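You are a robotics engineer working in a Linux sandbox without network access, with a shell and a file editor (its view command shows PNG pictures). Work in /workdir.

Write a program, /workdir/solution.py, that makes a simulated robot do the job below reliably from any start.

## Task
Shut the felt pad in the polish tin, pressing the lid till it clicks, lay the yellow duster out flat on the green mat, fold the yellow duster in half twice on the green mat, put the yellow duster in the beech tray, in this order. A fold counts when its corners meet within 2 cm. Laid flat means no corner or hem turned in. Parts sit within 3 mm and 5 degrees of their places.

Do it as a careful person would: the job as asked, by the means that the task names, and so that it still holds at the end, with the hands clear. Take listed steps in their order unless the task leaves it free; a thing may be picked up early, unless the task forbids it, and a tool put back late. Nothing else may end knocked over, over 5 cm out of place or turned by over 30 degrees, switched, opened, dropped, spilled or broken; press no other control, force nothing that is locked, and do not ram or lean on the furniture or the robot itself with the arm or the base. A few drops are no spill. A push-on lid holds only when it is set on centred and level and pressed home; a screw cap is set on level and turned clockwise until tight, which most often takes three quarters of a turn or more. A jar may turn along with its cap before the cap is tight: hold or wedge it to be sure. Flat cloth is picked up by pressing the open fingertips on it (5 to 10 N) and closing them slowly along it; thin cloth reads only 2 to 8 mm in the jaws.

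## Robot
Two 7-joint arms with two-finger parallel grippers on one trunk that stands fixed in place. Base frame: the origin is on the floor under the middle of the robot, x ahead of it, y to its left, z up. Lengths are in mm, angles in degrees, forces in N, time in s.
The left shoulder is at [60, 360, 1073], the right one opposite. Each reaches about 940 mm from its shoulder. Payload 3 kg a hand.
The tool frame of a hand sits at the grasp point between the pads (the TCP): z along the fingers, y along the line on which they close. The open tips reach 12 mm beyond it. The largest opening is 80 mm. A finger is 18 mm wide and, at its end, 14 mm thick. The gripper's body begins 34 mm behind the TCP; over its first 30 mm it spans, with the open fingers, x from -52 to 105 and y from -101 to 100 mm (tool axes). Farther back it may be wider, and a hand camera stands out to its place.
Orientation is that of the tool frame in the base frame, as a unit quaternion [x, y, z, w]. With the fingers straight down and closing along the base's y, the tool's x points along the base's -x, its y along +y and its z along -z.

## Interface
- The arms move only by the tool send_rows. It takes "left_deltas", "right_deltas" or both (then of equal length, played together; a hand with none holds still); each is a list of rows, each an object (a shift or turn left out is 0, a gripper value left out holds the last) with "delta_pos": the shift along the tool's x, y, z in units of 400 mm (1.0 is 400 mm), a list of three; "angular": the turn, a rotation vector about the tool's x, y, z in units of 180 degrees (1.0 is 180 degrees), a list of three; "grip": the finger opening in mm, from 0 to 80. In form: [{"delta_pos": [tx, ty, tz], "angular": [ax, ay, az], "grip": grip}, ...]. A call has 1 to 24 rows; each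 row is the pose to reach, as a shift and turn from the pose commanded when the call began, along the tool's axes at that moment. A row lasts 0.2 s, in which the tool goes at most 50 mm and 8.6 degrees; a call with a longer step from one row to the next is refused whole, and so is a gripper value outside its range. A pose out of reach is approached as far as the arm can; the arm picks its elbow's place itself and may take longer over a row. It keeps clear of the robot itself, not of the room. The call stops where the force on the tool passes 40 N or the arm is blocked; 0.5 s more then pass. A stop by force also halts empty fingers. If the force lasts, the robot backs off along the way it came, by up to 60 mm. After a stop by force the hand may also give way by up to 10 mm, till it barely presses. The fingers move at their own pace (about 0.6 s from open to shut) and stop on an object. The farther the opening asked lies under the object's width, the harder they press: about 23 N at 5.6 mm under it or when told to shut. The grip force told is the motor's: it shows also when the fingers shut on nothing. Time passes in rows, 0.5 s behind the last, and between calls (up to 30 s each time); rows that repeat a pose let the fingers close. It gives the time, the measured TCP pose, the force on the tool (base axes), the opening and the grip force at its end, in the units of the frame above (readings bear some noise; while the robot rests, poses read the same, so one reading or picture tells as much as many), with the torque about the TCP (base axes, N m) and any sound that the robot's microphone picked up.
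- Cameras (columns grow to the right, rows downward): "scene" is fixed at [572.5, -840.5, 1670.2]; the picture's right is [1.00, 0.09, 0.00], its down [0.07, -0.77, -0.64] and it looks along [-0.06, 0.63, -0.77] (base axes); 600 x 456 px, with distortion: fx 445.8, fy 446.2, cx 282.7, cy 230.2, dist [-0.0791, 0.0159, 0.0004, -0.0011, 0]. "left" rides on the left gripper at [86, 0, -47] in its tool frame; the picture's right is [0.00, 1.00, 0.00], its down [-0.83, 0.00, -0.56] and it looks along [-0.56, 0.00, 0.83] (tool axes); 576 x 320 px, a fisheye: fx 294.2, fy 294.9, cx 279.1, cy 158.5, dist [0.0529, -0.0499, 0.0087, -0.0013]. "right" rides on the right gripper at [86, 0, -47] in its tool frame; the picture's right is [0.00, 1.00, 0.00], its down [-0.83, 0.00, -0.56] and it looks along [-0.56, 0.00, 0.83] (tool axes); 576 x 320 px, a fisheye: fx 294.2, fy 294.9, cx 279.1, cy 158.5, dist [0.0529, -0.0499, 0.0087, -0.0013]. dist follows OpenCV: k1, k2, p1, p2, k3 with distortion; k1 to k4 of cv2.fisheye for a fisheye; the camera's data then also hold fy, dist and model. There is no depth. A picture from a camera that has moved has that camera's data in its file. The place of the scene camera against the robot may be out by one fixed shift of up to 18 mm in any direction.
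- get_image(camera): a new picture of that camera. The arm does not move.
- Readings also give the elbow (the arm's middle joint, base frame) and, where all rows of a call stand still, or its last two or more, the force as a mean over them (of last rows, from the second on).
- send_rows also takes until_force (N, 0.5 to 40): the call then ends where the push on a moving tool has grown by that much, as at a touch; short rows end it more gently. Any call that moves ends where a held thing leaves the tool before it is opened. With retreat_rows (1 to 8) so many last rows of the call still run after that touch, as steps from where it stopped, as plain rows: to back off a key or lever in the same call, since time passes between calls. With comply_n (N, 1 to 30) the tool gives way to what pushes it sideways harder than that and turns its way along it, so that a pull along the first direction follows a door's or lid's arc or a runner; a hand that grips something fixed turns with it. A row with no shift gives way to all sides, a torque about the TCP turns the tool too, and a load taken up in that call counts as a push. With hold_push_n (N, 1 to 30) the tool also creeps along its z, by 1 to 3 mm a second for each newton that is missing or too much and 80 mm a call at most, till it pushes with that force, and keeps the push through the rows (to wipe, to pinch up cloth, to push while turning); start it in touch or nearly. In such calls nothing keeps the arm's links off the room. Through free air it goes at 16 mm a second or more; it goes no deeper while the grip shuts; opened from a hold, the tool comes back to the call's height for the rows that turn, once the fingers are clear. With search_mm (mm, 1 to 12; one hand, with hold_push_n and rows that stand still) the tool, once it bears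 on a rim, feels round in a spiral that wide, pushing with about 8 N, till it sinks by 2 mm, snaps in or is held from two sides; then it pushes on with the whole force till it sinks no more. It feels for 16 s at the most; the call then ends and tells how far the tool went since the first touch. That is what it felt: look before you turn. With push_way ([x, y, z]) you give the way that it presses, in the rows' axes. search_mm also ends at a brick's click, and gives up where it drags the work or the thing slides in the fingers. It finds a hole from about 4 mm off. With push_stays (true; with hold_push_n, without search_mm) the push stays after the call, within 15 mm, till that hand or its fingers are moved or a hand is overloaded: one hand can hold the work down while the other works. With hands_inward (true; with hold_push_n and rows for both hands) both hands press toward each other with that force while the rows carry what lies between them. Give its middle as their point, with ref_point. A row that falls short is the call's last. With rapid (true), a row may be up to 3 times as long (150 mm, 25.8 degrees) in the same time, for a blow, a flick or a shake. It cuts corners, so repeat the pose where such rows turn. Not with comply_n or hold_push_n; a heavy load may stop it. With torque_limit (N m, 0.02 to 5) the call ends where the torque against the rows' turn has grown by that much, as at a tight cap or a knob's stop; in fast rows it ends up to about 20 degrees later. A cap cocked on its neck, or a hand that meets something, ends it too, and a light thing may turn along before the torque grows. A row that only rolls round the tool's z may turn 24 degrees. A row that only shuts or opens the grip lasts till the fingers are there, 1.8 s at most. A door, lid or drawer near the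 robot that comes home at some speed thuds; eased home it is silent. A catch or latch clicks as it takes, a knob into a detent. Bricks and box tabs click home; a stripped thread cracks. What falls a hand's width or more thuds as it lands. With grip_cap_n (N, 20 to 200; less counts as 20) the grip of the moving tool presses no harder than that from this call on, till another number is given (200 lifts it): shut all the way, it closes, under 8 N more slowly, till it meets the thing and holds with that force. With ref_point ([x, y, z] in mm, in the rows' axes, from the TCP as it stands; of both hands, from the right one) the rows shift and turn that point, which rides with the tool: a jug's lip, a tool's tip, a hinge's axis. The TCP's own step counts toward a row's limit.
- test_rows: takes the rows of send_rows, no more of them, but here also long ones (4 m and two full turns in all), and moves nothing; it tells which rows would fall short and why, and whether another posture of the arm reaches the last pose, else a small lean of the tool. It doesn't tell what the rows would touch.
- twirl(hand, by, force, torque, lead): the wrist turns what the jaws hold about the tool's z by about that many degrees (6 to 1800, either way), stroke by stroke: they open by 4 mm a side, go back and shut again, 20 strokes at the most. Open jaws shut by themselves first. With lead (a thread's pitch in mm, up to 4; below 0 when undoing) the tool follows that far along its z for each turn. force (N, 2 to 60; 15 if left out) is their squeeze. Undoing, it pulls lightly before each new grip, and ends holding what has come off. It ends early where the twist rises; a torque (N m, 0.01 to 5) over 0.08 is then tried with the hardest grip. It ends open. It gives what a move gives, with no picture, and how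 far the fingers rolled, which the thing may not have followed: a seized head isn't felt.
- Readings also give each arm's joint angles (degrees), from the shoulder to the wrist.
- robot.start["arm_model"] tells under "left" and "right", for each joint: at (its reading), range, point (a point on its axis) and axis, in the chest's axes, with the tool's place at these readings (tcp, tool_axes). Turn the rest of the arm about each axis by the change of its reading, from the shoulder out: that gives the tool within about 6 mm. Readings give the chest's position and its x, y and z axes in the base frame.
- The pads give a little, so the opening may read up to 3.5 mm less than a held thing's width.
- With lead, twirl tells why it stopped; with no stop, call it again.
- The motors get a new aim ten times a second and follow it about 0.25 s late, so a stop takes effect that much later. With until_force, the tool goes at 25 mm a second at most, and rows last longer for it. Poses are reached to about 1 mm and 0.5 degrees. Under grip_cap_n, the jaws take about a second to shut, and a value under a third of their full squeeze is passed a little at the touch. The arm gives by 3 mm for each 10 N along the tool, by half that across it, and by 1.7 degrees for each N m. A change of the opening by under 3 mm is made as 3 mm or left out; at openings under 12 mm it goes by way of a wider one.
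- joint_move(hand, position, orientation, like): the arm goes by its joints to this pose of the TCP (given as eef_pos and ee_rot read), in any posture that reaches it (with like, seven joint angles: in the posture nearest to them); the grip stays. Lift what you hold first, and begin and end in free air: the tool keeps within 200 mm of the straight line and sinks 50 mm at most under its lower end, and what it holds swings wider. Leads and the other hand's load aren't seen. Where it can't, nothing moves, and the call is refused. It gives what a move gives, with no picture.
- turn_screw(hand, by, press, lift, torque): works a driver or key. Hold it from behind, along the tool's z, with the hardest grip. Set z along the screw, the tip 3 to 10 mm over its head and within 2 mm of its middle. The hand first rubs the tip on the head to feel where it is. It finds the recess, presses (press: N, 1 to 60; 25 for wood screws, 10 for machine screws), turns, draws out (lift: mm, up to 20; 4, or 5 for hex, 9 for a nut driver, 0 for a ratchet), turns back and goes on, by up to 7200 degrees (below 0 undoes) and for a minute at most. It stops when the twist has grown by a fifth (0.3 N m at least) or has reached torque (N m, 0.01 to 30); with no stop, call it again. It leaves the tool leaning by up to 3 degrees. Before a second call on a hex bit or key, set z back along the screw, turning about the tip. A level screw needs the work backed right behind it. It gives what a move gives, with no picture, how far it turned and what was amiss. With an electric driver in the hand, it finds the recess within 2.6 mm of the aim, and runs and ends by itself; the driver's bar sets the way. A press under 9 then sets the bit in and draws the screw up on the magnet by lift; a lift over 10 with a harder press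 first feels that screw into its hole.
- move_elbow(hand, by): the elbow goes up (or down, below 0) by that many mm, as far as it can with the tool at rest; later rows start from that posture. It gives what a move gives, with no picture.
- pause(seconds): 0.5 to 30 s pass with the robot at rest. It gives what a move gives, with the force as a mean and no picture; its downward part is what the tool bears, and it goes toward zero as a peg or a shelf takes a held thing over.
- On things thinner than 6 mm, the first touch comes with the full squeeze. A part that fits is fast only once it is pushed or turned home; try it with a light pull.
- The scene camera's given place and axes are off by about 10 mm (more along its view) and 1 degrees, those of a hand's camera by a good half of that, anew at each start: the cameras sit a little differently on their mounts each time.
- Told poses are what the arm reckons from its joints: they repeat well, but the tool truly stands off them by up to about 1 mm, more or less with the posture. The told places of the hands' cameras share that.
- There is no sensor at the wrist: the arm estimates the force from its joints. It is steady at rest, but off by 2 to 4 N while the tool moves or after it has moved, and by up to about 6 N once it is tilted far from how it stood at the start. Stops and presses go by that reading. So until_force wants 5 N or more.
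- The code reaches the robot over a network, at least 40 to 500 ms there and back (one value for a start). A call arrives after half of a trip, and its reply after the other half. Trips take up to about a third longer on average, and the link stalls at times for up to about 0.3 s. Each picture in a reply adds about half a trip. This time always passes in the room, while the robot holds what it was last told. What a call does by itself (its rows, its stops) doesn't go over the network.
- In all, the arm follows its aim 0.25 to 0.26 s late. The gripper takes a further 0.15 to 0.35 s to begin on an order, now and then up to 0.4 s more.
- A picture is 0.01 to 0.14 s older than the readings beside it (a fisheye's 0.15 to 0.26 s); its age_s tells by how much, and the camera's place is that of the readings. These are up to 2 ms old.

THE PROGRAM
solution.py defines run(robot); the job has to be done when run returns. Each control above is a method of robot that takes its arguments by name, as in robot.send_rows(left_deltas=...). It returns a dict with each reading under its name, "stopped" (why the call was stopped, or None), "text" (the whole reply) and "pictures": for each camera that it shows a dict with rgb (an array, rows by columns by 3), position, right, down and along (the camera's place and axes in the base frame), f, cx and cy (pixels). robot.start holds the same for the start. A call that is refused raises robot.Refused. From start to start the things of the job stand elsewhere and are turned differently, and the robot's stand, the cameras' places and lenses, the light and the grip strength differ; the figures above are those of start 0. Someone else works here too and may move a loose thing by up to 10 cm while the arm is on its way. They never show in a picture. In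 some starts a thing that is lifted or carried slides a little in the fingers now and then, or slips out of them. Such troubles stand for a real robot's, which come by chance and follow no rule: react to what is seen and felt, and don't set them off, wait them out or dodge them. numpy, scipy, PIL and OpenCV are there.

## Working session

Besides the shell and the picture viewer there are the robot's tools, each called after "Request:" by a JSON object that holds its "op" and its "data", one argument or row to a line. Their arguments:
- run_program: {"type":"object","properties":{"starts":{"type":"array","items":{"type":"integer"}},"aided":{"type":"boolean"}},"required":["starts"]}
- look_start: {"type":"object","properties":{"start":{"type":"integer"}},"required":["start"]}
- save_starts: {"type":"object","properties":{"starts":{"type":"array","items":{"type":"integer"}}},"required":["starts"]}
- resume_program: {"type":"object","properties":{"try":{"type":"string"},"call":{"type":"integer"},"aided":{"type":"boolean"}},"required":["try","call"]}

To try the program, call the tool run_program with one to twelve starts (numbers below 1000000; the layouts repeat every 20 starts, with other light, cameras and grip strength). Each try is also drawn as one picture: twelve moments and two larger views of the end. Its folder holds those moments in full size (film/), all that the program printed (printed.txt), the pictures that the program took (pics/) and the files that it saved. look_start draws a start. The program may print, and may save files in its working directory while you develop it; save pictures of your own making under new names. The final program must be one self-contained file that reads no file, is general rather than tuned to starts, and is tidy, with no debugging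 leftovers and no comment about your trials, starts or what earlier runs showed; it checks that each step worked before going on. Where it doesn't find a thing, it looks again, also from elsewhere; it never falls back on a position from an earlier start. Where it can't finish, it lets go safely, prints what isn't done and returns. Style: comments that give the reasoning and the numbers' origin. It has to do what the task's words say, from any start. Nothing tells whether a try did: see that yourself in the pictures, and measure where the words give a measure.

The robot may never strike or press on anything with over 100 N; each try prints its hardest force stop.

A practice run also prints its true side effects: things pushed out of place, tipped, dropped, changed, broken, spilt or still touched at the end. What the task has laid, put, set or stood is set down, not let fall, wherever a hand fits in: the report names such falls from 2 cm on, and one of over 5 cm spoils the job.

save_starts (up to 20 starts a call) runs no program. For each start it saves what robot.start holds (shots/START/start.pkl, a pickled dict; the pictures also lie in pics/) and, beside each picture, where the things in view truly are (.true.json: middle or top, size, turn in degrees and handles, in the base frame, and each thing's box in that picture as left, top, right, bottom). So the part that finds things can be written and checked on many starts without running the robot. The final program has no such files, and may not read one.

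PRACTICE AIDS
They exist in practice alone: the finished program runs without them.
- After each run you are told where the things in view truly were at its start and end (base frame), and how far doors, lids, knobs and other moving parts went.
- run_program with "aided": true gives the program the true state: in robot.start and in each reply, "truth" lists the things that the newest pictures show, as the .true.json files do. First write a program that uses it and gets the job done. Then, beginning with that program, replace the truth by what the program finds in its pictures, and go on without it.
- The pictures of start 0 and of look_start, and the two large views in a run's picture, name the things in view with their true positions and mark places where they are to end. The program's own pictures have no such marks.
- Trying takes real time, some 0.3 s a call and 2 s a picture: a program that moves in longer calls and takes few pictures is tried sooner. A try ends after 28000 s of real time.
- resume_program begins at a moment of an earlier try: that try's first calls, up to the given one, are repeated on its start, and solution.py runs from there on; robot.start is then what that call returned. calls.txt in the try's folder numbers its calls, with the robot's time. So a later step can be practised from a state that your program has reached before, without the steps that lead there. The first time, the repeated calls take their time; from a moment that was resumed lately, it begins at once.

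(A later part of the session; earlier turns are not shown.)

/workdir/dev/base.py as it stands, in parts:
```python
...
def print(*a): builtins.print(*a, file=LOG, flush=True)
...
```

View /workdir/viz/audit.png

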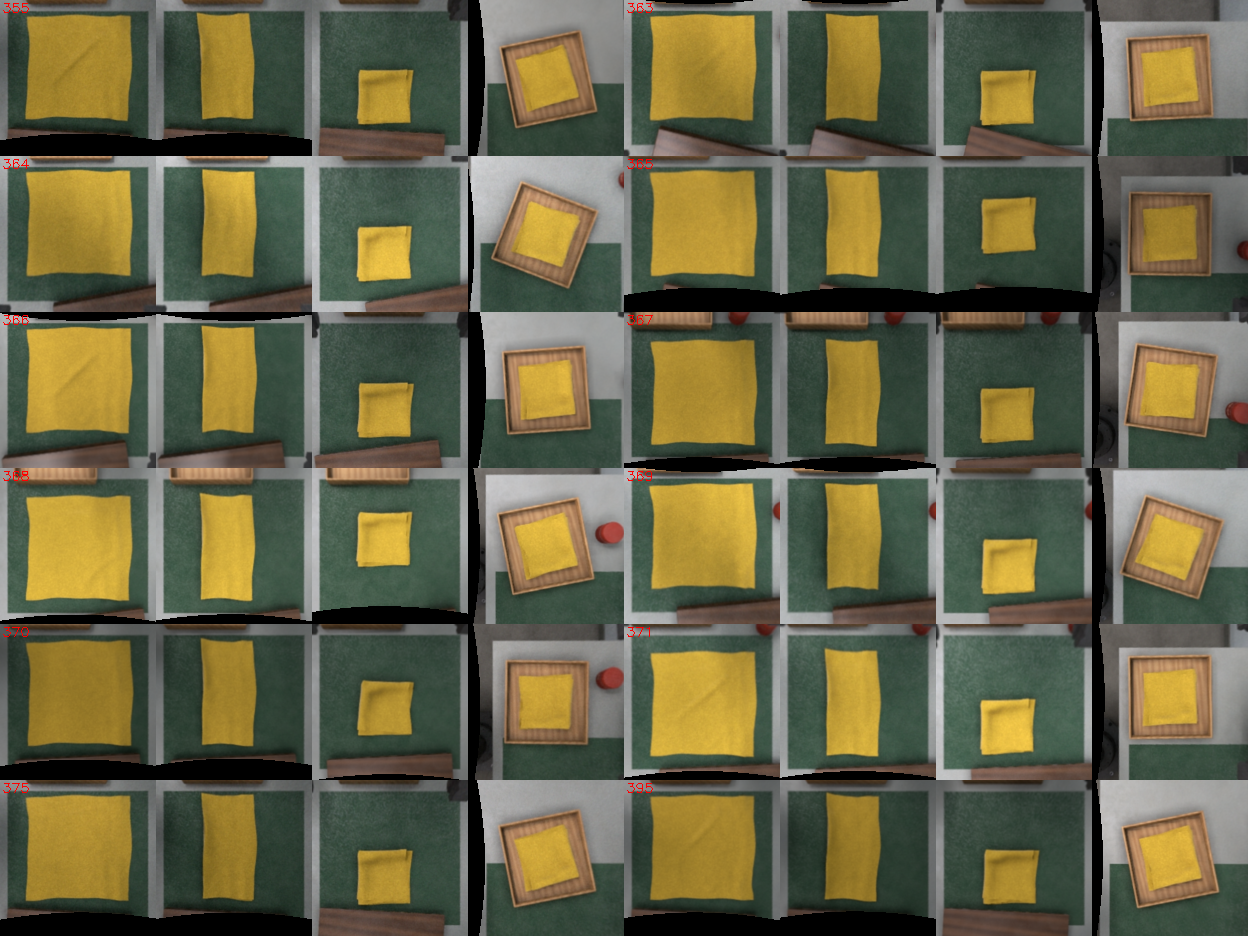

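Request:
{"op": "run_program", "data": {
  "starts": [372,373,374,376,377,378,379,380,381,382,383,384]
}}

```text
start 372: the program ran to its end; ended at 495 s after 326 calls; force stops 0; side effects: none; picture: runs/101_start372/film.png
truly, at the start (base frame, mm): polish tin middle [669.0, -341.0, 760.0], turned -66.0 degrees; felt pad middle [711.0, -245.0, 749.0], turned 4.0 degrees; red tin lid middle [873.0, -263.0, 748.0], turned 30.0 degrees; yellow duster middle [575.0, 294.0, 764.0], its own corners [[454.0, 234.0, 761.0], [405.0, 297.0, 760.0], [698.0, 359.0, 764.0], [747.0, 288.0, 761.0]], 38% lying open; green mat top [588.0, 0.0, 740.0], turned -90.0 degrees; beech tray top [491.0, -263.0, 746.0], turned -92.0 degrees; beech tray middle [491.0, -263.0, 753.0], turned -92.0 degrees; polished walnut board middle [594.0, 247.0, 750.0], turned -95.0 degrees; raised ash panel middle [613.0, 485.0, 808.0], turned -90.0 degrees; raised ash panel middle [683.0, 485.0, 808.0], turned -90.0 degrees
truly, at the end (base frame, mm): polish tin middle [670.0, -340.0, 760.0], turned -66.0 degrees; red tin lid middle [670.0, -340.0, 778.0], turned 25.0 degrees; yellow duster middle [494.0, -262.0, 751.0], its own corners [[418.0, -328.0, 752.0], [414.0, -328.0, 750.0], [413.0, -332.0, 749.0], [415.0, -325.0, 747.0]], 27% lying open; green mat top [588.0, 0.0, 740.0], turned -90.0 degrees; beech tray top [492.0, -263.0, 746.0], turned -92.0 degrees; polished walnut board middle [594.0, 247.0, 750.0], turned -95.0 degrees; oak end rail middle [468.0, 460.0, 750.0], turned -91.0 degrees; raised ash panel middle [613.0, 485.0, 808.0], turned -90.0 degrees; beech tray middle [492.0, -263.0, 753.0], turned -92.0 degrees; raised ash panel middle [683.0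, 485.0, 808.0], turned -90.0 degrees; oak double grooved rail middle [468.0, 530.0, 750.0], turned -88.0 degrees; oak end rail middle [468.0, 600.0, 750.0], turned -85.0 degrees
Done.

start 373: the program ran to its end; ended at 519 s after 335 calls; force stops 0; side effects: none; picture: runs/101_start373/film.png
truly, at the start (base frame, mm): polish tin middle [580.0, -451.0, 760.0], turned 165.0 degrees; felt pad middle [788.0, -270.0, 749.0], turned -94.0 degrees; red tin lid middle [877.0, -367.0, 748.0], turned -45.0 degrees; yellow duster middle [579.0, 232.0, 765.0], its own corners [[457.0, 171.0, 761.0], [408.0, 235.0, 761.0], [702.0, 295.0, 774.0], [750.0, 225.0, 758.0]], 37% lying open; green mat top [588.0, -50.0, 740.0], turned -90.0 degrees; beech tray top [590.0, -268.0, 746.0], turned -90.0 degrees; polished walnut board middle [553.0, 267.0, 750.0], turned -90.0 degrees; beech tray middle [590.0, -268.0, 753.0], turned -90.0 degrees; raised ash panel middle [683.0, 435.0, 808.0], turned -90.0 degrees; raised ash panel middle [613.0, 435.0, 808.0], turned -90.0 degrees; oak end rail middle [468.0, 410.0, 750.0], turned -91.0 degrees; oak double grooved rail middle [468.0, 480.0, 750.0], turned -88.0 degrees
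truly, at the end (base frame, mm): polish tin middle [581.0, -449.0, 760.0], turned 165.0 degrees; red tin lid middle [581.0, -449.0, 778.0], turned -44.0 degrees; yellow duster middle [594.0, -269.0, 751.0], its own corners [[518.0, -337.0, 752.0], [515.0, -335.0, 750.0], [513.0, -338.0, 749.0], [517.0, -337.0, 747.0]], 27% lying open; green mat top [588.0, -50.0, 740.0], turned -90.0 degrees; beech tray top [589.0, -269.0, 746.0], turned -90.0 degrees; polished walnut board middle [553.0, 267.0, 750.0], turned -90.0 degrees; raised ash panel middle [613.0, 435.0, 808.0], turned -90.0 degrees; oak end rail middle [468.0, 410.0, 750.0], turned -91.0 degrees; raised ash panel middle [683.0, 435.0, 808.0], turned -90.0 degrees; oak double grooved rail middle [468.0, 480.0, 750.0], turned -88.0 degrees; beech tray middle [589.0, -269.0, 753.0], turned -90.0 degrees; oak end rail middle [468.0, 550.0, 750.0], turned -85.0 degrees
Done.

start 374: the program ran to its end; ended at 515 s after 308 calls; force stops 0; side effects: none; picture: runs/101_start374/film.png
truly, at the start (base frame, mm): polish tin middle [737.0, -304.0, 760.0], turned -5.0 degrees; felt pad middle [654.0, -307.0, 749.0], turned 3.0 degrees; red tin lid middle [792.0, -419.0, 748.0], turned -10.0 degrees; yellow duster middle [570.0, 238.0, 758.0], its own corners [[451.0, 179.0, 760.0], [400.0, 233.0, 741.0], [691.0, 305.0, 763.0], [742.0, 235.0, 761.0]], 36% lying open; green mat top [588.0, -50.0, 740.0], turned -90.0 degrees; beech tray top [494.0, -393.0, 746.0], turned -88.0 degrees; polished walnut board middle [652.0, 173.0, 750.0], turned -73.0 degrees; beech tray middle [494.0, -393.0, 753.0], turned -88.0 degrees; raised ash panel middle [613.0, 435.0, 808.0], turned -90.0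 degrees; raised ash panel middle [683.0, 435.0, 808.0], turned -90.0 degrees; oak end rail middle [468.0, 410.0, 750.0], turned -91.0 degrees
truly, at the end (base frame, mm): polish tin middle [739.0, -304.0, 760.0], turned -5.0 degrees; red tin lid middle [739.0, -304.0, 778.0], turned -9.0 degrees; yellow duster middle [497.0, -395.0, 751.0], its own corners [[425.0, -469.0, 752.0], [422.0, -466.0, 750.0], [420.0, -469.0, 748.0], [423.0, -465.0, 747.0]], 27% lying open; green mat top [588.0, -50.0, 740.0], turned -90.0 degrees; beech tray top [494.0, -393.0, 746.0], turned -88.0 degrees; polished walnut board middle [651.0, 204.0, 750.0], turned -80.0 degrees; oak end rail middle [468.0, 410.0, 750.0], turned -91.0 degrees; raised ash panel middle [613.0, 435.0, 808.0], turned -90.0 degrees; beech tray middle [494.0, -393.0, 753.0], turned -88.0 degrees; raised ash panel middle [683.0, 435.0, 808.0], turned -90.0 degrees; oak double grooved rail middle [468.0, 480.0, 750.0], turned -88.0 degrees
Done.

start 376: the program ran to its end; ended at 519 s after 336 calls; force stops 0; side effects: none; picture: runs/101_start376/film.png
truly, at the start (base frame, mm): polish tin middle [648.0, -215.0, 760.0], turned -13.0 degrees; felt pad middle [780.0, -264.0, 749.0], turned -86.0 degrees; red tin lid middle [673.0, -340.0, 748.0], turned -44.0 degrees; yellow duster middle [518.0, 285.0, 759.0], its own corners [[402.0, 223.0, 741.0], [348.0, 291.0, 741.0], [641.0, 346.0, 773.0], [689.0, 275.0, 761.0]], 37% lying open; green mat top [538.0, 0.0, 740.0], turned -90.0 degrees; beech tray top [455.0, -246.0, 746.0], turned -99.0 degrees; polished walnut board middle [659.0, 307.0, 750.0], turned -94.0 degrees; beech tray middle [455.0, -246.0, 753.0], turned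 -99.0 degrees; raised ash panel middle [563.0, 485.0, 808.0], turned -90.0 degrees; raised ash panel middle [633.0, 485.0, 808.0], turned -90.0 degrees; oak end rail middle [418.0, 460.0, 750.0], turned -91.0 degrees; oak double grooved rail middle [418.0, 530.0, 750.0], turned -88.0 degrees
truly, at the end (base frame, mm): polish tin middle [649.0, -215.0, 760.0], turned -12.0 degrees; red tin lid middle [649.0, -215.0, 778.0], turned -40.0 degrees; yellow duster middle [454.0, -245.0, 751.0], its own corners [[371.0, -303.0, 752.0], [368.0, -300.0, 750.0], [363.0, -305.0, 748.0], [373.0, -304.0, 747.0]], 27% lying open; green mat top [538.0, 0.0, 740.0], turned -90.0 degrees; beech tray top [455.0, -246.0, 746.0], turned -99.0 degrees; raised ash panel middle [563.0, 485.0, 808.0], turned -90.0 degrees; polished walnut board middle [659.0, 307.0, 750.0], turned -94.0 degrees; oak end rail middle [418.0, 460.0, 750.0], turned -91.0 degrees; raised ash panel middle [633.0, 485.0, 808.0], turned -90.0 degrees; beech tray middle [455.0, -246.0, 753.0], turned -99.0 degrees; oak double grooved rail middle [418.0, 530.0, 750.0], turned -88.0 degrees; oak end rail middle [418.0, 600.0, 750.0], turned -85.0 degrees
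Trying again: a finger landed on the pad.
Done.

start 377: the program ran to its end; ended at 587 s after 338 calls; force stops 0; side effects: none; picture: runs/101_start377/film.png
truly, at the start (base frame, mm): polish tin middle [813.0, -56.0, 760.0], turned 125.0 degrees; felt pad middle [731.0, -190.0, 749.0], turned -73.0 degrees; red tin lid middle [673.0, -357.0, 748.0], turned 119.0 degrees; yellow duster middle [567.0, 391.0, 764.0], its own corners [[447.0, 329.0, 761.0], [397.0, 391.0, 761.0], [690.0, 456.0, 773.0], [740.0, 387.0, 761.0]], 38% lying open; green mat top [588.0, 100.0, 740.0], turned -90.0 degrees; beech tray top [522.0, -141.0, 746.0], turned -108.0 degrees; polished walnut board middle [573.0, 358.0, 750.0], turned -75.0 degrees; raised ash panel middle [613.0, 585.0, 808.0], turned -90.0 degrees; oak end rail middle [468.0, 560.0, 750.0], turned -91.0 degrees; beech tray middle [522.0, -141.0, 753.0], turned -108.0 degrees; raised ash panel middle [683.0, 585.0, 808.0], turned -90.0 degrees; oak double grooved rail middle [468.0, 630.0, 750.0], turned -88.0 degrees; oak end rail middle [468.0, 700.0, 750.0], turned -85.0 degrees
truly, at the end (base frame, mm): polish tin middle [816.0, -56.0, 760.0], turned 120.0 degrees; red tin lid middle [816.0, -56.0, 778.0], turned 116.0 degrees; yellow duster middle [521.0, -141.0, 750.0], its own corners [[428.0, -188.0, 751.0], [427.0, -185.0, 749.0], [425.0, -183.0, 749.0], [427.0, -181.0, 747.0]], 27% lying open; green mat top [588.0, 100.0, 740.0], turned -90.0 degrees; beech tray top [521.0, -141.0, 746.0], turned -108.0 degrees; polished walnut board middle [573.0, 367.0, 750.0], turned -77.0 degrees; oak end rail middle [468.0, 560.0, 750.0], turned -91.0 degrees; raised ash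 panel middle [613.0, 585.0, 808.0], turned -90.0 degrees; raised ash panel middle [683.0, 585.0, 808.0], turned -90.0 degrees; beech tray middle [521.0, -141.0, 753.0], turned -108.0 degrees; oak double grooved rail middle [468.0, 630.0, 750.0], turned -88.0 degrees; oak end rail middle [468.0, 700.0, 750.0], turned -85.0 degrees
Done.

start 378: the program ran to its end; ended at 586 s after 346 calls; force stops 0; side effects: none; picture: runs/101_start378/film.png
truly, at the start (base frame, mm): polish tin middle [766.0, -279.0, 760.0], turned -110.0 degrees; felt pad middle [866.0, -290.0, 749.0], turned 103.0 degrees; red tin lid middle [770.0, -467.0, 748.0], turned -6.0 degrees; yellow duster middle [572.0, 242.0, 764.0], its own corners [[452.0, 181.0, 761.0], [408.0, 244.0, 743.0], [694.0, 308.0, 773.0], [744.0, 237.0, 761.0]], 37% lying open; green mat top [588.0, -50.0, 740.0], turned -90.0 degrees; beech tray top [537.0, -312.0, 746.0], turned -89.0 degrees; polished walnut board middle [618.0, 251.0, 750.0], turned -80.0 degrees; beech tray middle [537.0, -312.0, 753.0], turned -89.0 degrees; raised ash panel middle [613.0, 435.0, 808.0], turned -90.0 degrees; raised ash panel middle [683.0, 435.0, 808.0], turned -90.0 degrees; oak end rail middle [468.0, 410.0, 750.0], turned -91.0 degrees; oak double grooved rail middle [468.0, 480.0, 750.0], turned -88.0 degrees
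truly, at the end (base frame, mm): polish tin middle [768.0, -278.0, 760.0], turned -109.0 degrees; red tin lid middle [768.0, -278.0, 778.0], turned -4.0 degrees; yellow duster middle [538.0, -313.0, 751.0], its own corners [[465.0, -386.0, 752.0], [461.0, -385.0, 750.0], [463.0, -385.0, 749.0], [466.0, -382.0, 747.0]], 26% lying open; green mat top [588.0, -50.0, 740.0], turned -90.0 degrees; beech tray top [538.0, -311.0, 746.0], turned -89.0 degrees; polished walnut board middle [618.0, 251.0, 750.0], turned -80.0 degrees; oak end rail middle [468.0, 410.0, 750.0], turned -91.0 degrees; raised ash panel middle [613.0, 435.0, 808.0], turned -90.0 degrees; beech tray middle [538.0, -311.0, 753.0], turned -89.0 degrees; raised ash panel middle [683.0, 435.0, 808.0], turned -90.0 degrees; oak double grooved rail middle [468.0, 480.0, 750.0], turned -88.0 degrees; oak end rail middle [468.0, 550.0, 750.0], turned -85.0 degrees
Done.

start 379: the program ran to its end; ended at 494 s after 331 calls; force stops 0; side effects: none; picture: runs/101_start379/film.png
truly, at the start (base frame, mm): polish tin middle [762.0, -146.0, 760.0], turned -77.0 degrees; felt pad middle [617.0, -244.0, 749.0], turned 105.0 degrees; red tin lid middle [609.0, -365.0, 748.0], turned -1.0 degrees; yellow duster middle [522.0, 332.0, 764.0], its own corners [[398.0, 279.0, 761.0], [357.0, 342.0, 741.0], [648.0, 390.0, 773.0], [694.0, 317.0, 761.0]], 36% lying open; green mat top [538.0, 50.0, 740.0], turned -90.0 degrees; beech tray top [443.0, -187.0, 746.0], turned -94.0 degrees; polished walnut board middle [586.0, 320.0, 750.0], turned -105.0 degrees; raised ash panel middle [633.0, 535.0, 808.0], turned -90.0 degrees; raised ash panel middle [563.0, 535.0, 808.0], turned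 -90.0 degrees; beech tray middle [443.0, -187.0, 753.0], turned -94.0 degrees; oak end rail middle [418.0, 510.0, 750.0], turned -91.0 degrees; oak double grooved rail middle [418.0, 580.0, 750.0], turned -88.0 degrees
truly, at the end (base frame, mm): polish tin middle [763.0, -146.0, 760.0], turned -77.0 degrees; red tin lid middle [763.0, -146.0, 778.0], turned -4.0 degrees; yellow duster middle [443.0, -185.0, 751.0], its own corners [[366.0, -252.0, 752.0], [363.0, -251.0, 750.0], [361.0, -254.0, 748.0], [364.0, -245.0, 747.0]], 27% lying open; green mat top [538.0, 50.0, 740.0], turned -90.0 degrees; beech tray top [443.0, -187.0, 746.0], turned -93.0 degrees; polished walnut board middle [586.0, 320.0, 750.0], turned -105.0 degrees; raised ash panel middle [563.0, 535.0, 808.0], turned -90.0 degrees; oak end rail middle [418.0, 510.0, 750.0], turned -91.0 degrees; raised ash panel middle [633.0, 535.0, 808.0], turned -90.0 degrees; beech tray middle [443.0, -187.0, 753.0], turned -93.0 degrees; oak double grooved rail middle [418.0, 580.0, 750.0], turned -88.0 degrees; oak end rail middle [418.0, 650.0, 750.0], turned -85.0 degrees
Done.

start 380: the program ran to its end; ended at 626 s after 325 calls; force stops 0; side effects: none; picture: runs/101_start380/film.png
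truly, at the start (base frame, mm): polish tin middle [829.0, -361.0, 760.0], turned -110.0 degrees; felt pad middle [713.0, -320.0, 749.0], turned -162.0 degrees; red tin lid middle [707.0, -504.0, 748.0], turned 170.0 degrees; yellow duster middle [519.0, 266.0, 761.0], its own corners [[399.0, 205.0, 761.0], [348.0, 266.0, 761.0], [641.0, 329.0, 749.0], [691.0, 262.0, 761.0]], 37% lying open; green mat top [538.0, -50.0, 740.0], turned -90.0 degrees; beech tray top [441.0, -396.0, 746.0], turned -89.0 degrees; polished walnut board middle [527.0, 191.0, 750.0], turned -87.0 degrees; beech tray middle [441.0, -396.0, 753.0], turned -89.0 degrees
truly, at the end (base frame, mm): polish tin middle [831.0, -360.0, 760.0], turned -110.0 degrees; red tin lid middle [831.0, -360.0, 778.0], turned 173.0 degrees; yellow duster middle [443.0, -400.0, 751.0], its own corners [[369.0, -471.0, 751.0], [365.0, -469.0, 750.0], [365.0, -472.0, 749.0], [366.0, -467.0, 747.0]], 27% lying open; green mat top [538.0, -50.0, 740.0], turned -90.0 degrees; beech tray top [442.0, -398.0, 746.0], turned -89.0 degrees; polished walnut board middle [527.0, 191.0, 750.0], turned -87.0 degrees; raised ash panel middle [563.0, 435.0, 808.0], turned -90.0 degrees; oak end rail middle [418.0, 410.0, 750.0], turned -91.0 degrees; raised ash panel middle [633.0, 435.0, 808.0], turned -90.0 degrees; beech tray middle [442.0, -398.0, 753.0], turned -89.0 degrees; oak double grooved rail middle [418.0, 480.0, 750.0], turned -88.0 degrees
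Done.

start 381: the program ran to its end; ended at 524 s after 332 calls; force stops 0; side effects: none; picture: runs/101_start381/film.png
truly, at the start (base frame, mm): polish tin middle [684.0, -245.0, 760.0], turned 18.0 degrees; felt pad middle [670.0, -433.0, 749.0], turned -178.0 degrees; red tin lid middle [686.0, -353.0, 748.0], turned 117.0 degrees; yellow duster middle [523.0, 222.0, 765.0], its own corners [[390.0, 195.0, 761.0], [358.0, 269.0, 761.0], [658.0, 252.0, 774.0], [687.0, 171.0, 761.0]], 37% lying open; green mat top [488.0, 0.0, 740.0], turned -90.0 degrees; beech tray top [422.0, -323.0, 746.0], turned -76.0 degrees; beech tray middle [422.0, -323.0, 753.0], turned -76.0 degrees; polished walnut board middle [523.0, 222.0, 750.0], turned -103.0 degrees
truly, at the end (base frame, mm): polish tin middle [685.0, -244.0, 760.0], turned 18.0 degrees; red tin lid middle [685.0, -244.0, 778.0], turned 121.0 degrees; yellow duster middle [422.0, -323.0, 751.0], its own corners [[366.0, -409.0, 752.0], [361.0, -408.0, 751.0], [362.0, -410.0, 749.0], [365.0, -405.0, 747.0]], 27% lying open; green mat top [488.0, 0.0, 740.0], turned -90.0 degrees; beech tray top [421.0, -323.0, 746.0], turned -76.0 degrees; polished walnut board middle [521.0, 249.0, 750.0], turned -97.0 degrees; raised ash panel middle [513.0, 485.0, 808.0], turned -90.0 degrees; beech tray middle [421.0, -323.0, 753.0], turned -76.0 degrees; raised ash panel middle [583.0, 485.0, 808.0], turned -90.0 degrees; oak end rail middle [368.0, 460.0, 750.0], turned -91.0 degrees; oak double grooved rail middle [368.0, 530.0, 750.0], turned -88.0 degrees
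Done.

start 382: the program ran to its end; ended at 626 s after 323 calls; force stops 0; side effects: none; picture: runs/101_start382/film.png
truly, at the start (base frame, mm): polish tin middle [648.0, -237.0, 760.0], turned -177.0 degrees; felt pad middle [789.0, -361.0, 749.0], turned 129.0 degrees; red tin lid middle [789.0, -214.0, 748.0], turned 75.0 degrees; yellow duster middle [517.0, 312.0, 758.0], its own corners [[400.0, 253.0, 743.0], [348.0, 319.0, 741.0], [640.0, 371.0, 746.0], [684.0, 299.0, 744.0]], 36% lying open; green mat top [538.0, 0.0, 740.0], turned -90.0 degrees; beech tray top [462.0, -288.0, 746.0], turned -80.0 degrees; polished walnut board middle [607.0, 222.0, 750.0], turned -108.0 degrees; beech tray middle [462.0, -288.0, 753.0], turned -80.0 degrees; raised ash panel middle [563.0, 485.0, 808.0], turned -90.0 degrees; raised ash panel middle [633.0, 485.0, 808.0], turned -90.0 degrees; oak end rail middle [418.0, 460.0, 750.0], turned -91.0 degrees; oak double grooved rail middle [418.0, 530.0, 750.0], turned -88.0 degrees
truly, at the end (base frame, mm): polish tin middle [649.0, -237.0, 760.0], turned -177.0 degrees; red tin lid middle [649.0, -237.0, 778.0], turned 76.0 degrees; yellow duster middle [462.0, -289.0, 751.0], its own corners [[406.0, -375.0, 752.0], [400.0, -375.0, 750.0], [399.0, -372.0, 749.0], [400.0, -365.0, 747.0]], 27% lying open; green mat top [538.0, 0.0, 740.0], turned -90.0 degrees; beech tray top [460.0, -288.0, 746.0], turned -80.0 degrees; polished walnut board middle [607.0, 255.0, 750.0], turned -100.0 degrees; raised ash panel middle [563.0, 485.0, 808.0], turned -90.0 degrees; oak end rail middle [418.0, 460.0, 750.0], turned -91.0 degrees; raised ash panel middle [633.0, 485.0, 808.0], turned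 -90.0 degrees; beech tray middle [460.0, -288.0, 753.0], turned -80.0 degrees; oak double grooved rail middle [418.0, 530.0, 750.0], turned -88.0 degrees
Done.

start 383: the program ran to its end; ended at 645 s after 323 calls; force stops 0; side effects: none; picture: runs/101_start383/film.png
truly, at the start (base frame, mm): polish tin middle [797.0, -227.0, 760.0], turned -96.0 degrees; felt pad middle [684.0, -434.0, 749.0], turned 109.0 degrees; red tin lid middle [732.0, -544.0, 748.0], turned -136.0 degrees; yellow duster middle [570.0, 139.0, 765.0], its own corners [[476.0, 42.0, 761.0], [407.0, 86.0, 761.0], [665.0, 239.0, 774.0], [735.0, 188.0, 761.0]], 38% lying open; green mat top [538.0, -100.0, 740.0], turned -90.0 degrees; beech tray top [509.0, -421.0, 746.0], turned -93.0 degrees; beech tray middle [509.0, -421.0, 753.0], turned -93.0 degrees; polished walnut board middle [570.0, 139.0, 750.0], turned -69.0 degrees; raised ash panel middle [563.0, 385.0, 808.0], turned -90.0 degrees; raised ash panel middle [633.0, 385.0, 808.0], turned -90.0 degrees; oak end rail middle [418.0, 360.0, 750.0], turned -91.0 degrees
truly, at the end (base frame, mm): polish tin middle [798.0, -227.0, 760.0], turned -97.0 degrees; red tin lid middle [798.0, -227.0, 778.0], turned -141.0 degrees; yellow duster middle [507.0, -417.0, 751.0], its own corners [[438.0, -492.0, 752.0], [433.0, -491.0, 750.0], [433.0, -498.0, 747.0], [433.0, -482.0, 747.0]], 27% lying open; green mat top [538.0, -100.0, 740.0], turned -90.0 degrees; beech tray top [509.0, -424.0, 746.0], turned -93.0 degrees; polished walnut board middle [569.0, 166.0, 750.0], turned -76.0 degrees; raised ash panel middle [563.0, 385.0, 808.0], turned -90.0 degrees; oak end rail middle [418.0, 360.0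, 750.0], turned -91.0 degrees; beech tray middle [509.0, -424.0, 753.0], turned -93.0 degrees; raised ash panel middle [633.0, 385.0, 808.0], turned -90.0 degrees; oak double grooved rail middle [418.0, 430.0, 750.0], turned -88.0 degrees
Done.

start 384: the program ran to its end; ended at 546 s after 346 calls; force stops 0; side effects: none; picture: runs/101_start384/film.png
truly, at the start (base frame, mm): polish tin middle [816.0, -486.0, 760.0], turned -64.0 degrees; felt pad middle [892.0, -272.0, 749.0], turned 143.0 degrees; red tin lid middle [689.0, -586.0, 748.0], turned 69.0 degrees; yellow duster middle [569.0, 218.0, 755.0], its own corners [[449.0, 163.0, 741.0], [400.0, 226.0, 741.0], [692.0, 273.0, 743.0], [737.0, 203.0, 753.0]], 38% lying open; green mat top [588.0, -100.0, 740.0], turned -90.0 degrees; beech tray top [566.0, -325.0, 746.0], turned -69.0 degrees; polished walnut board middle [705.0, 117.0, 750.0], turned -109.0 degrees; oak end rail middle [468.0, 360.0, 750.0], turned -91.0 degrees; raised ash panel middle [613.0, 385.0, 808.0], turned -90.0 degrees; raised ash panel middle [683.0, 385.0, 808.0], turned -90.0 degrees; oak double grooved rail middle [468.0, 430.0, 750.0], turned -88.0 degrees
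truly, at the end (base frame, mm): polish tin middle [817.0, -486.0, 760.0], turned -65.0 degrees; red tin lid middle [817.0, -486.0, 778.0], turned 69.0 degrees; yellow duster middle [569.0, -330.0, 751.0], its own corners [[530.0, -427.0, 751.0], [525.0, -426.0, 750.0], [524.0, -423.0, 749.0], [525.0, -421.0, 747.0]], 27% lying open; green mat top [588.0, -100.0, 740.0], turned -90.0 degrees; beech tray top [566.0, -326.0, 746.0], turned -69.0 degrees; raised ash panel middle [613.0, 385.0, 808.0], turned -90.0 degrees; oak end rail middle [468.0, 360.0, 750.0], turned -91.0 degrees; polished walnut board middle [707.0, 154.0, 750.0], turned -100.0 degrees; raised ash panel middle [683.0, 385.0, 808.0], turned -90.0 degrees; oak double grooved rail middle [468.0, 430.0, 750.0], turned -88.0 degrees; beech tray middle [566.0, -326.0, 753.0], turned -69.0 degrees; oak end rail middle [468.0, 500.0, 750.0], turned -85.0 degrees
Done.
```

```bash
cd /workdir && python - <<'E'
from PIL import Image
import glob
fs=sorted(glob.glob('runs/101_start383/pics/*.png'))[-10:]
print([f.split('/')[-1] for f in fs])
im=Image.new('RGB',(400*4,320*3))
for i,f in enumerate(fs): im.paste(Image.open(f).crop((88,0,488,320)),(400*(i%4),320*(i//4)))
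im.save('viz/a.png')
E
```

```text
['282_left.png', '284_right.png', '293_left.png', '308_left.png', '311_right.png', '322_right.png', '332_left.png', '358_right.png', '361_right.png', '372_right.png']
```

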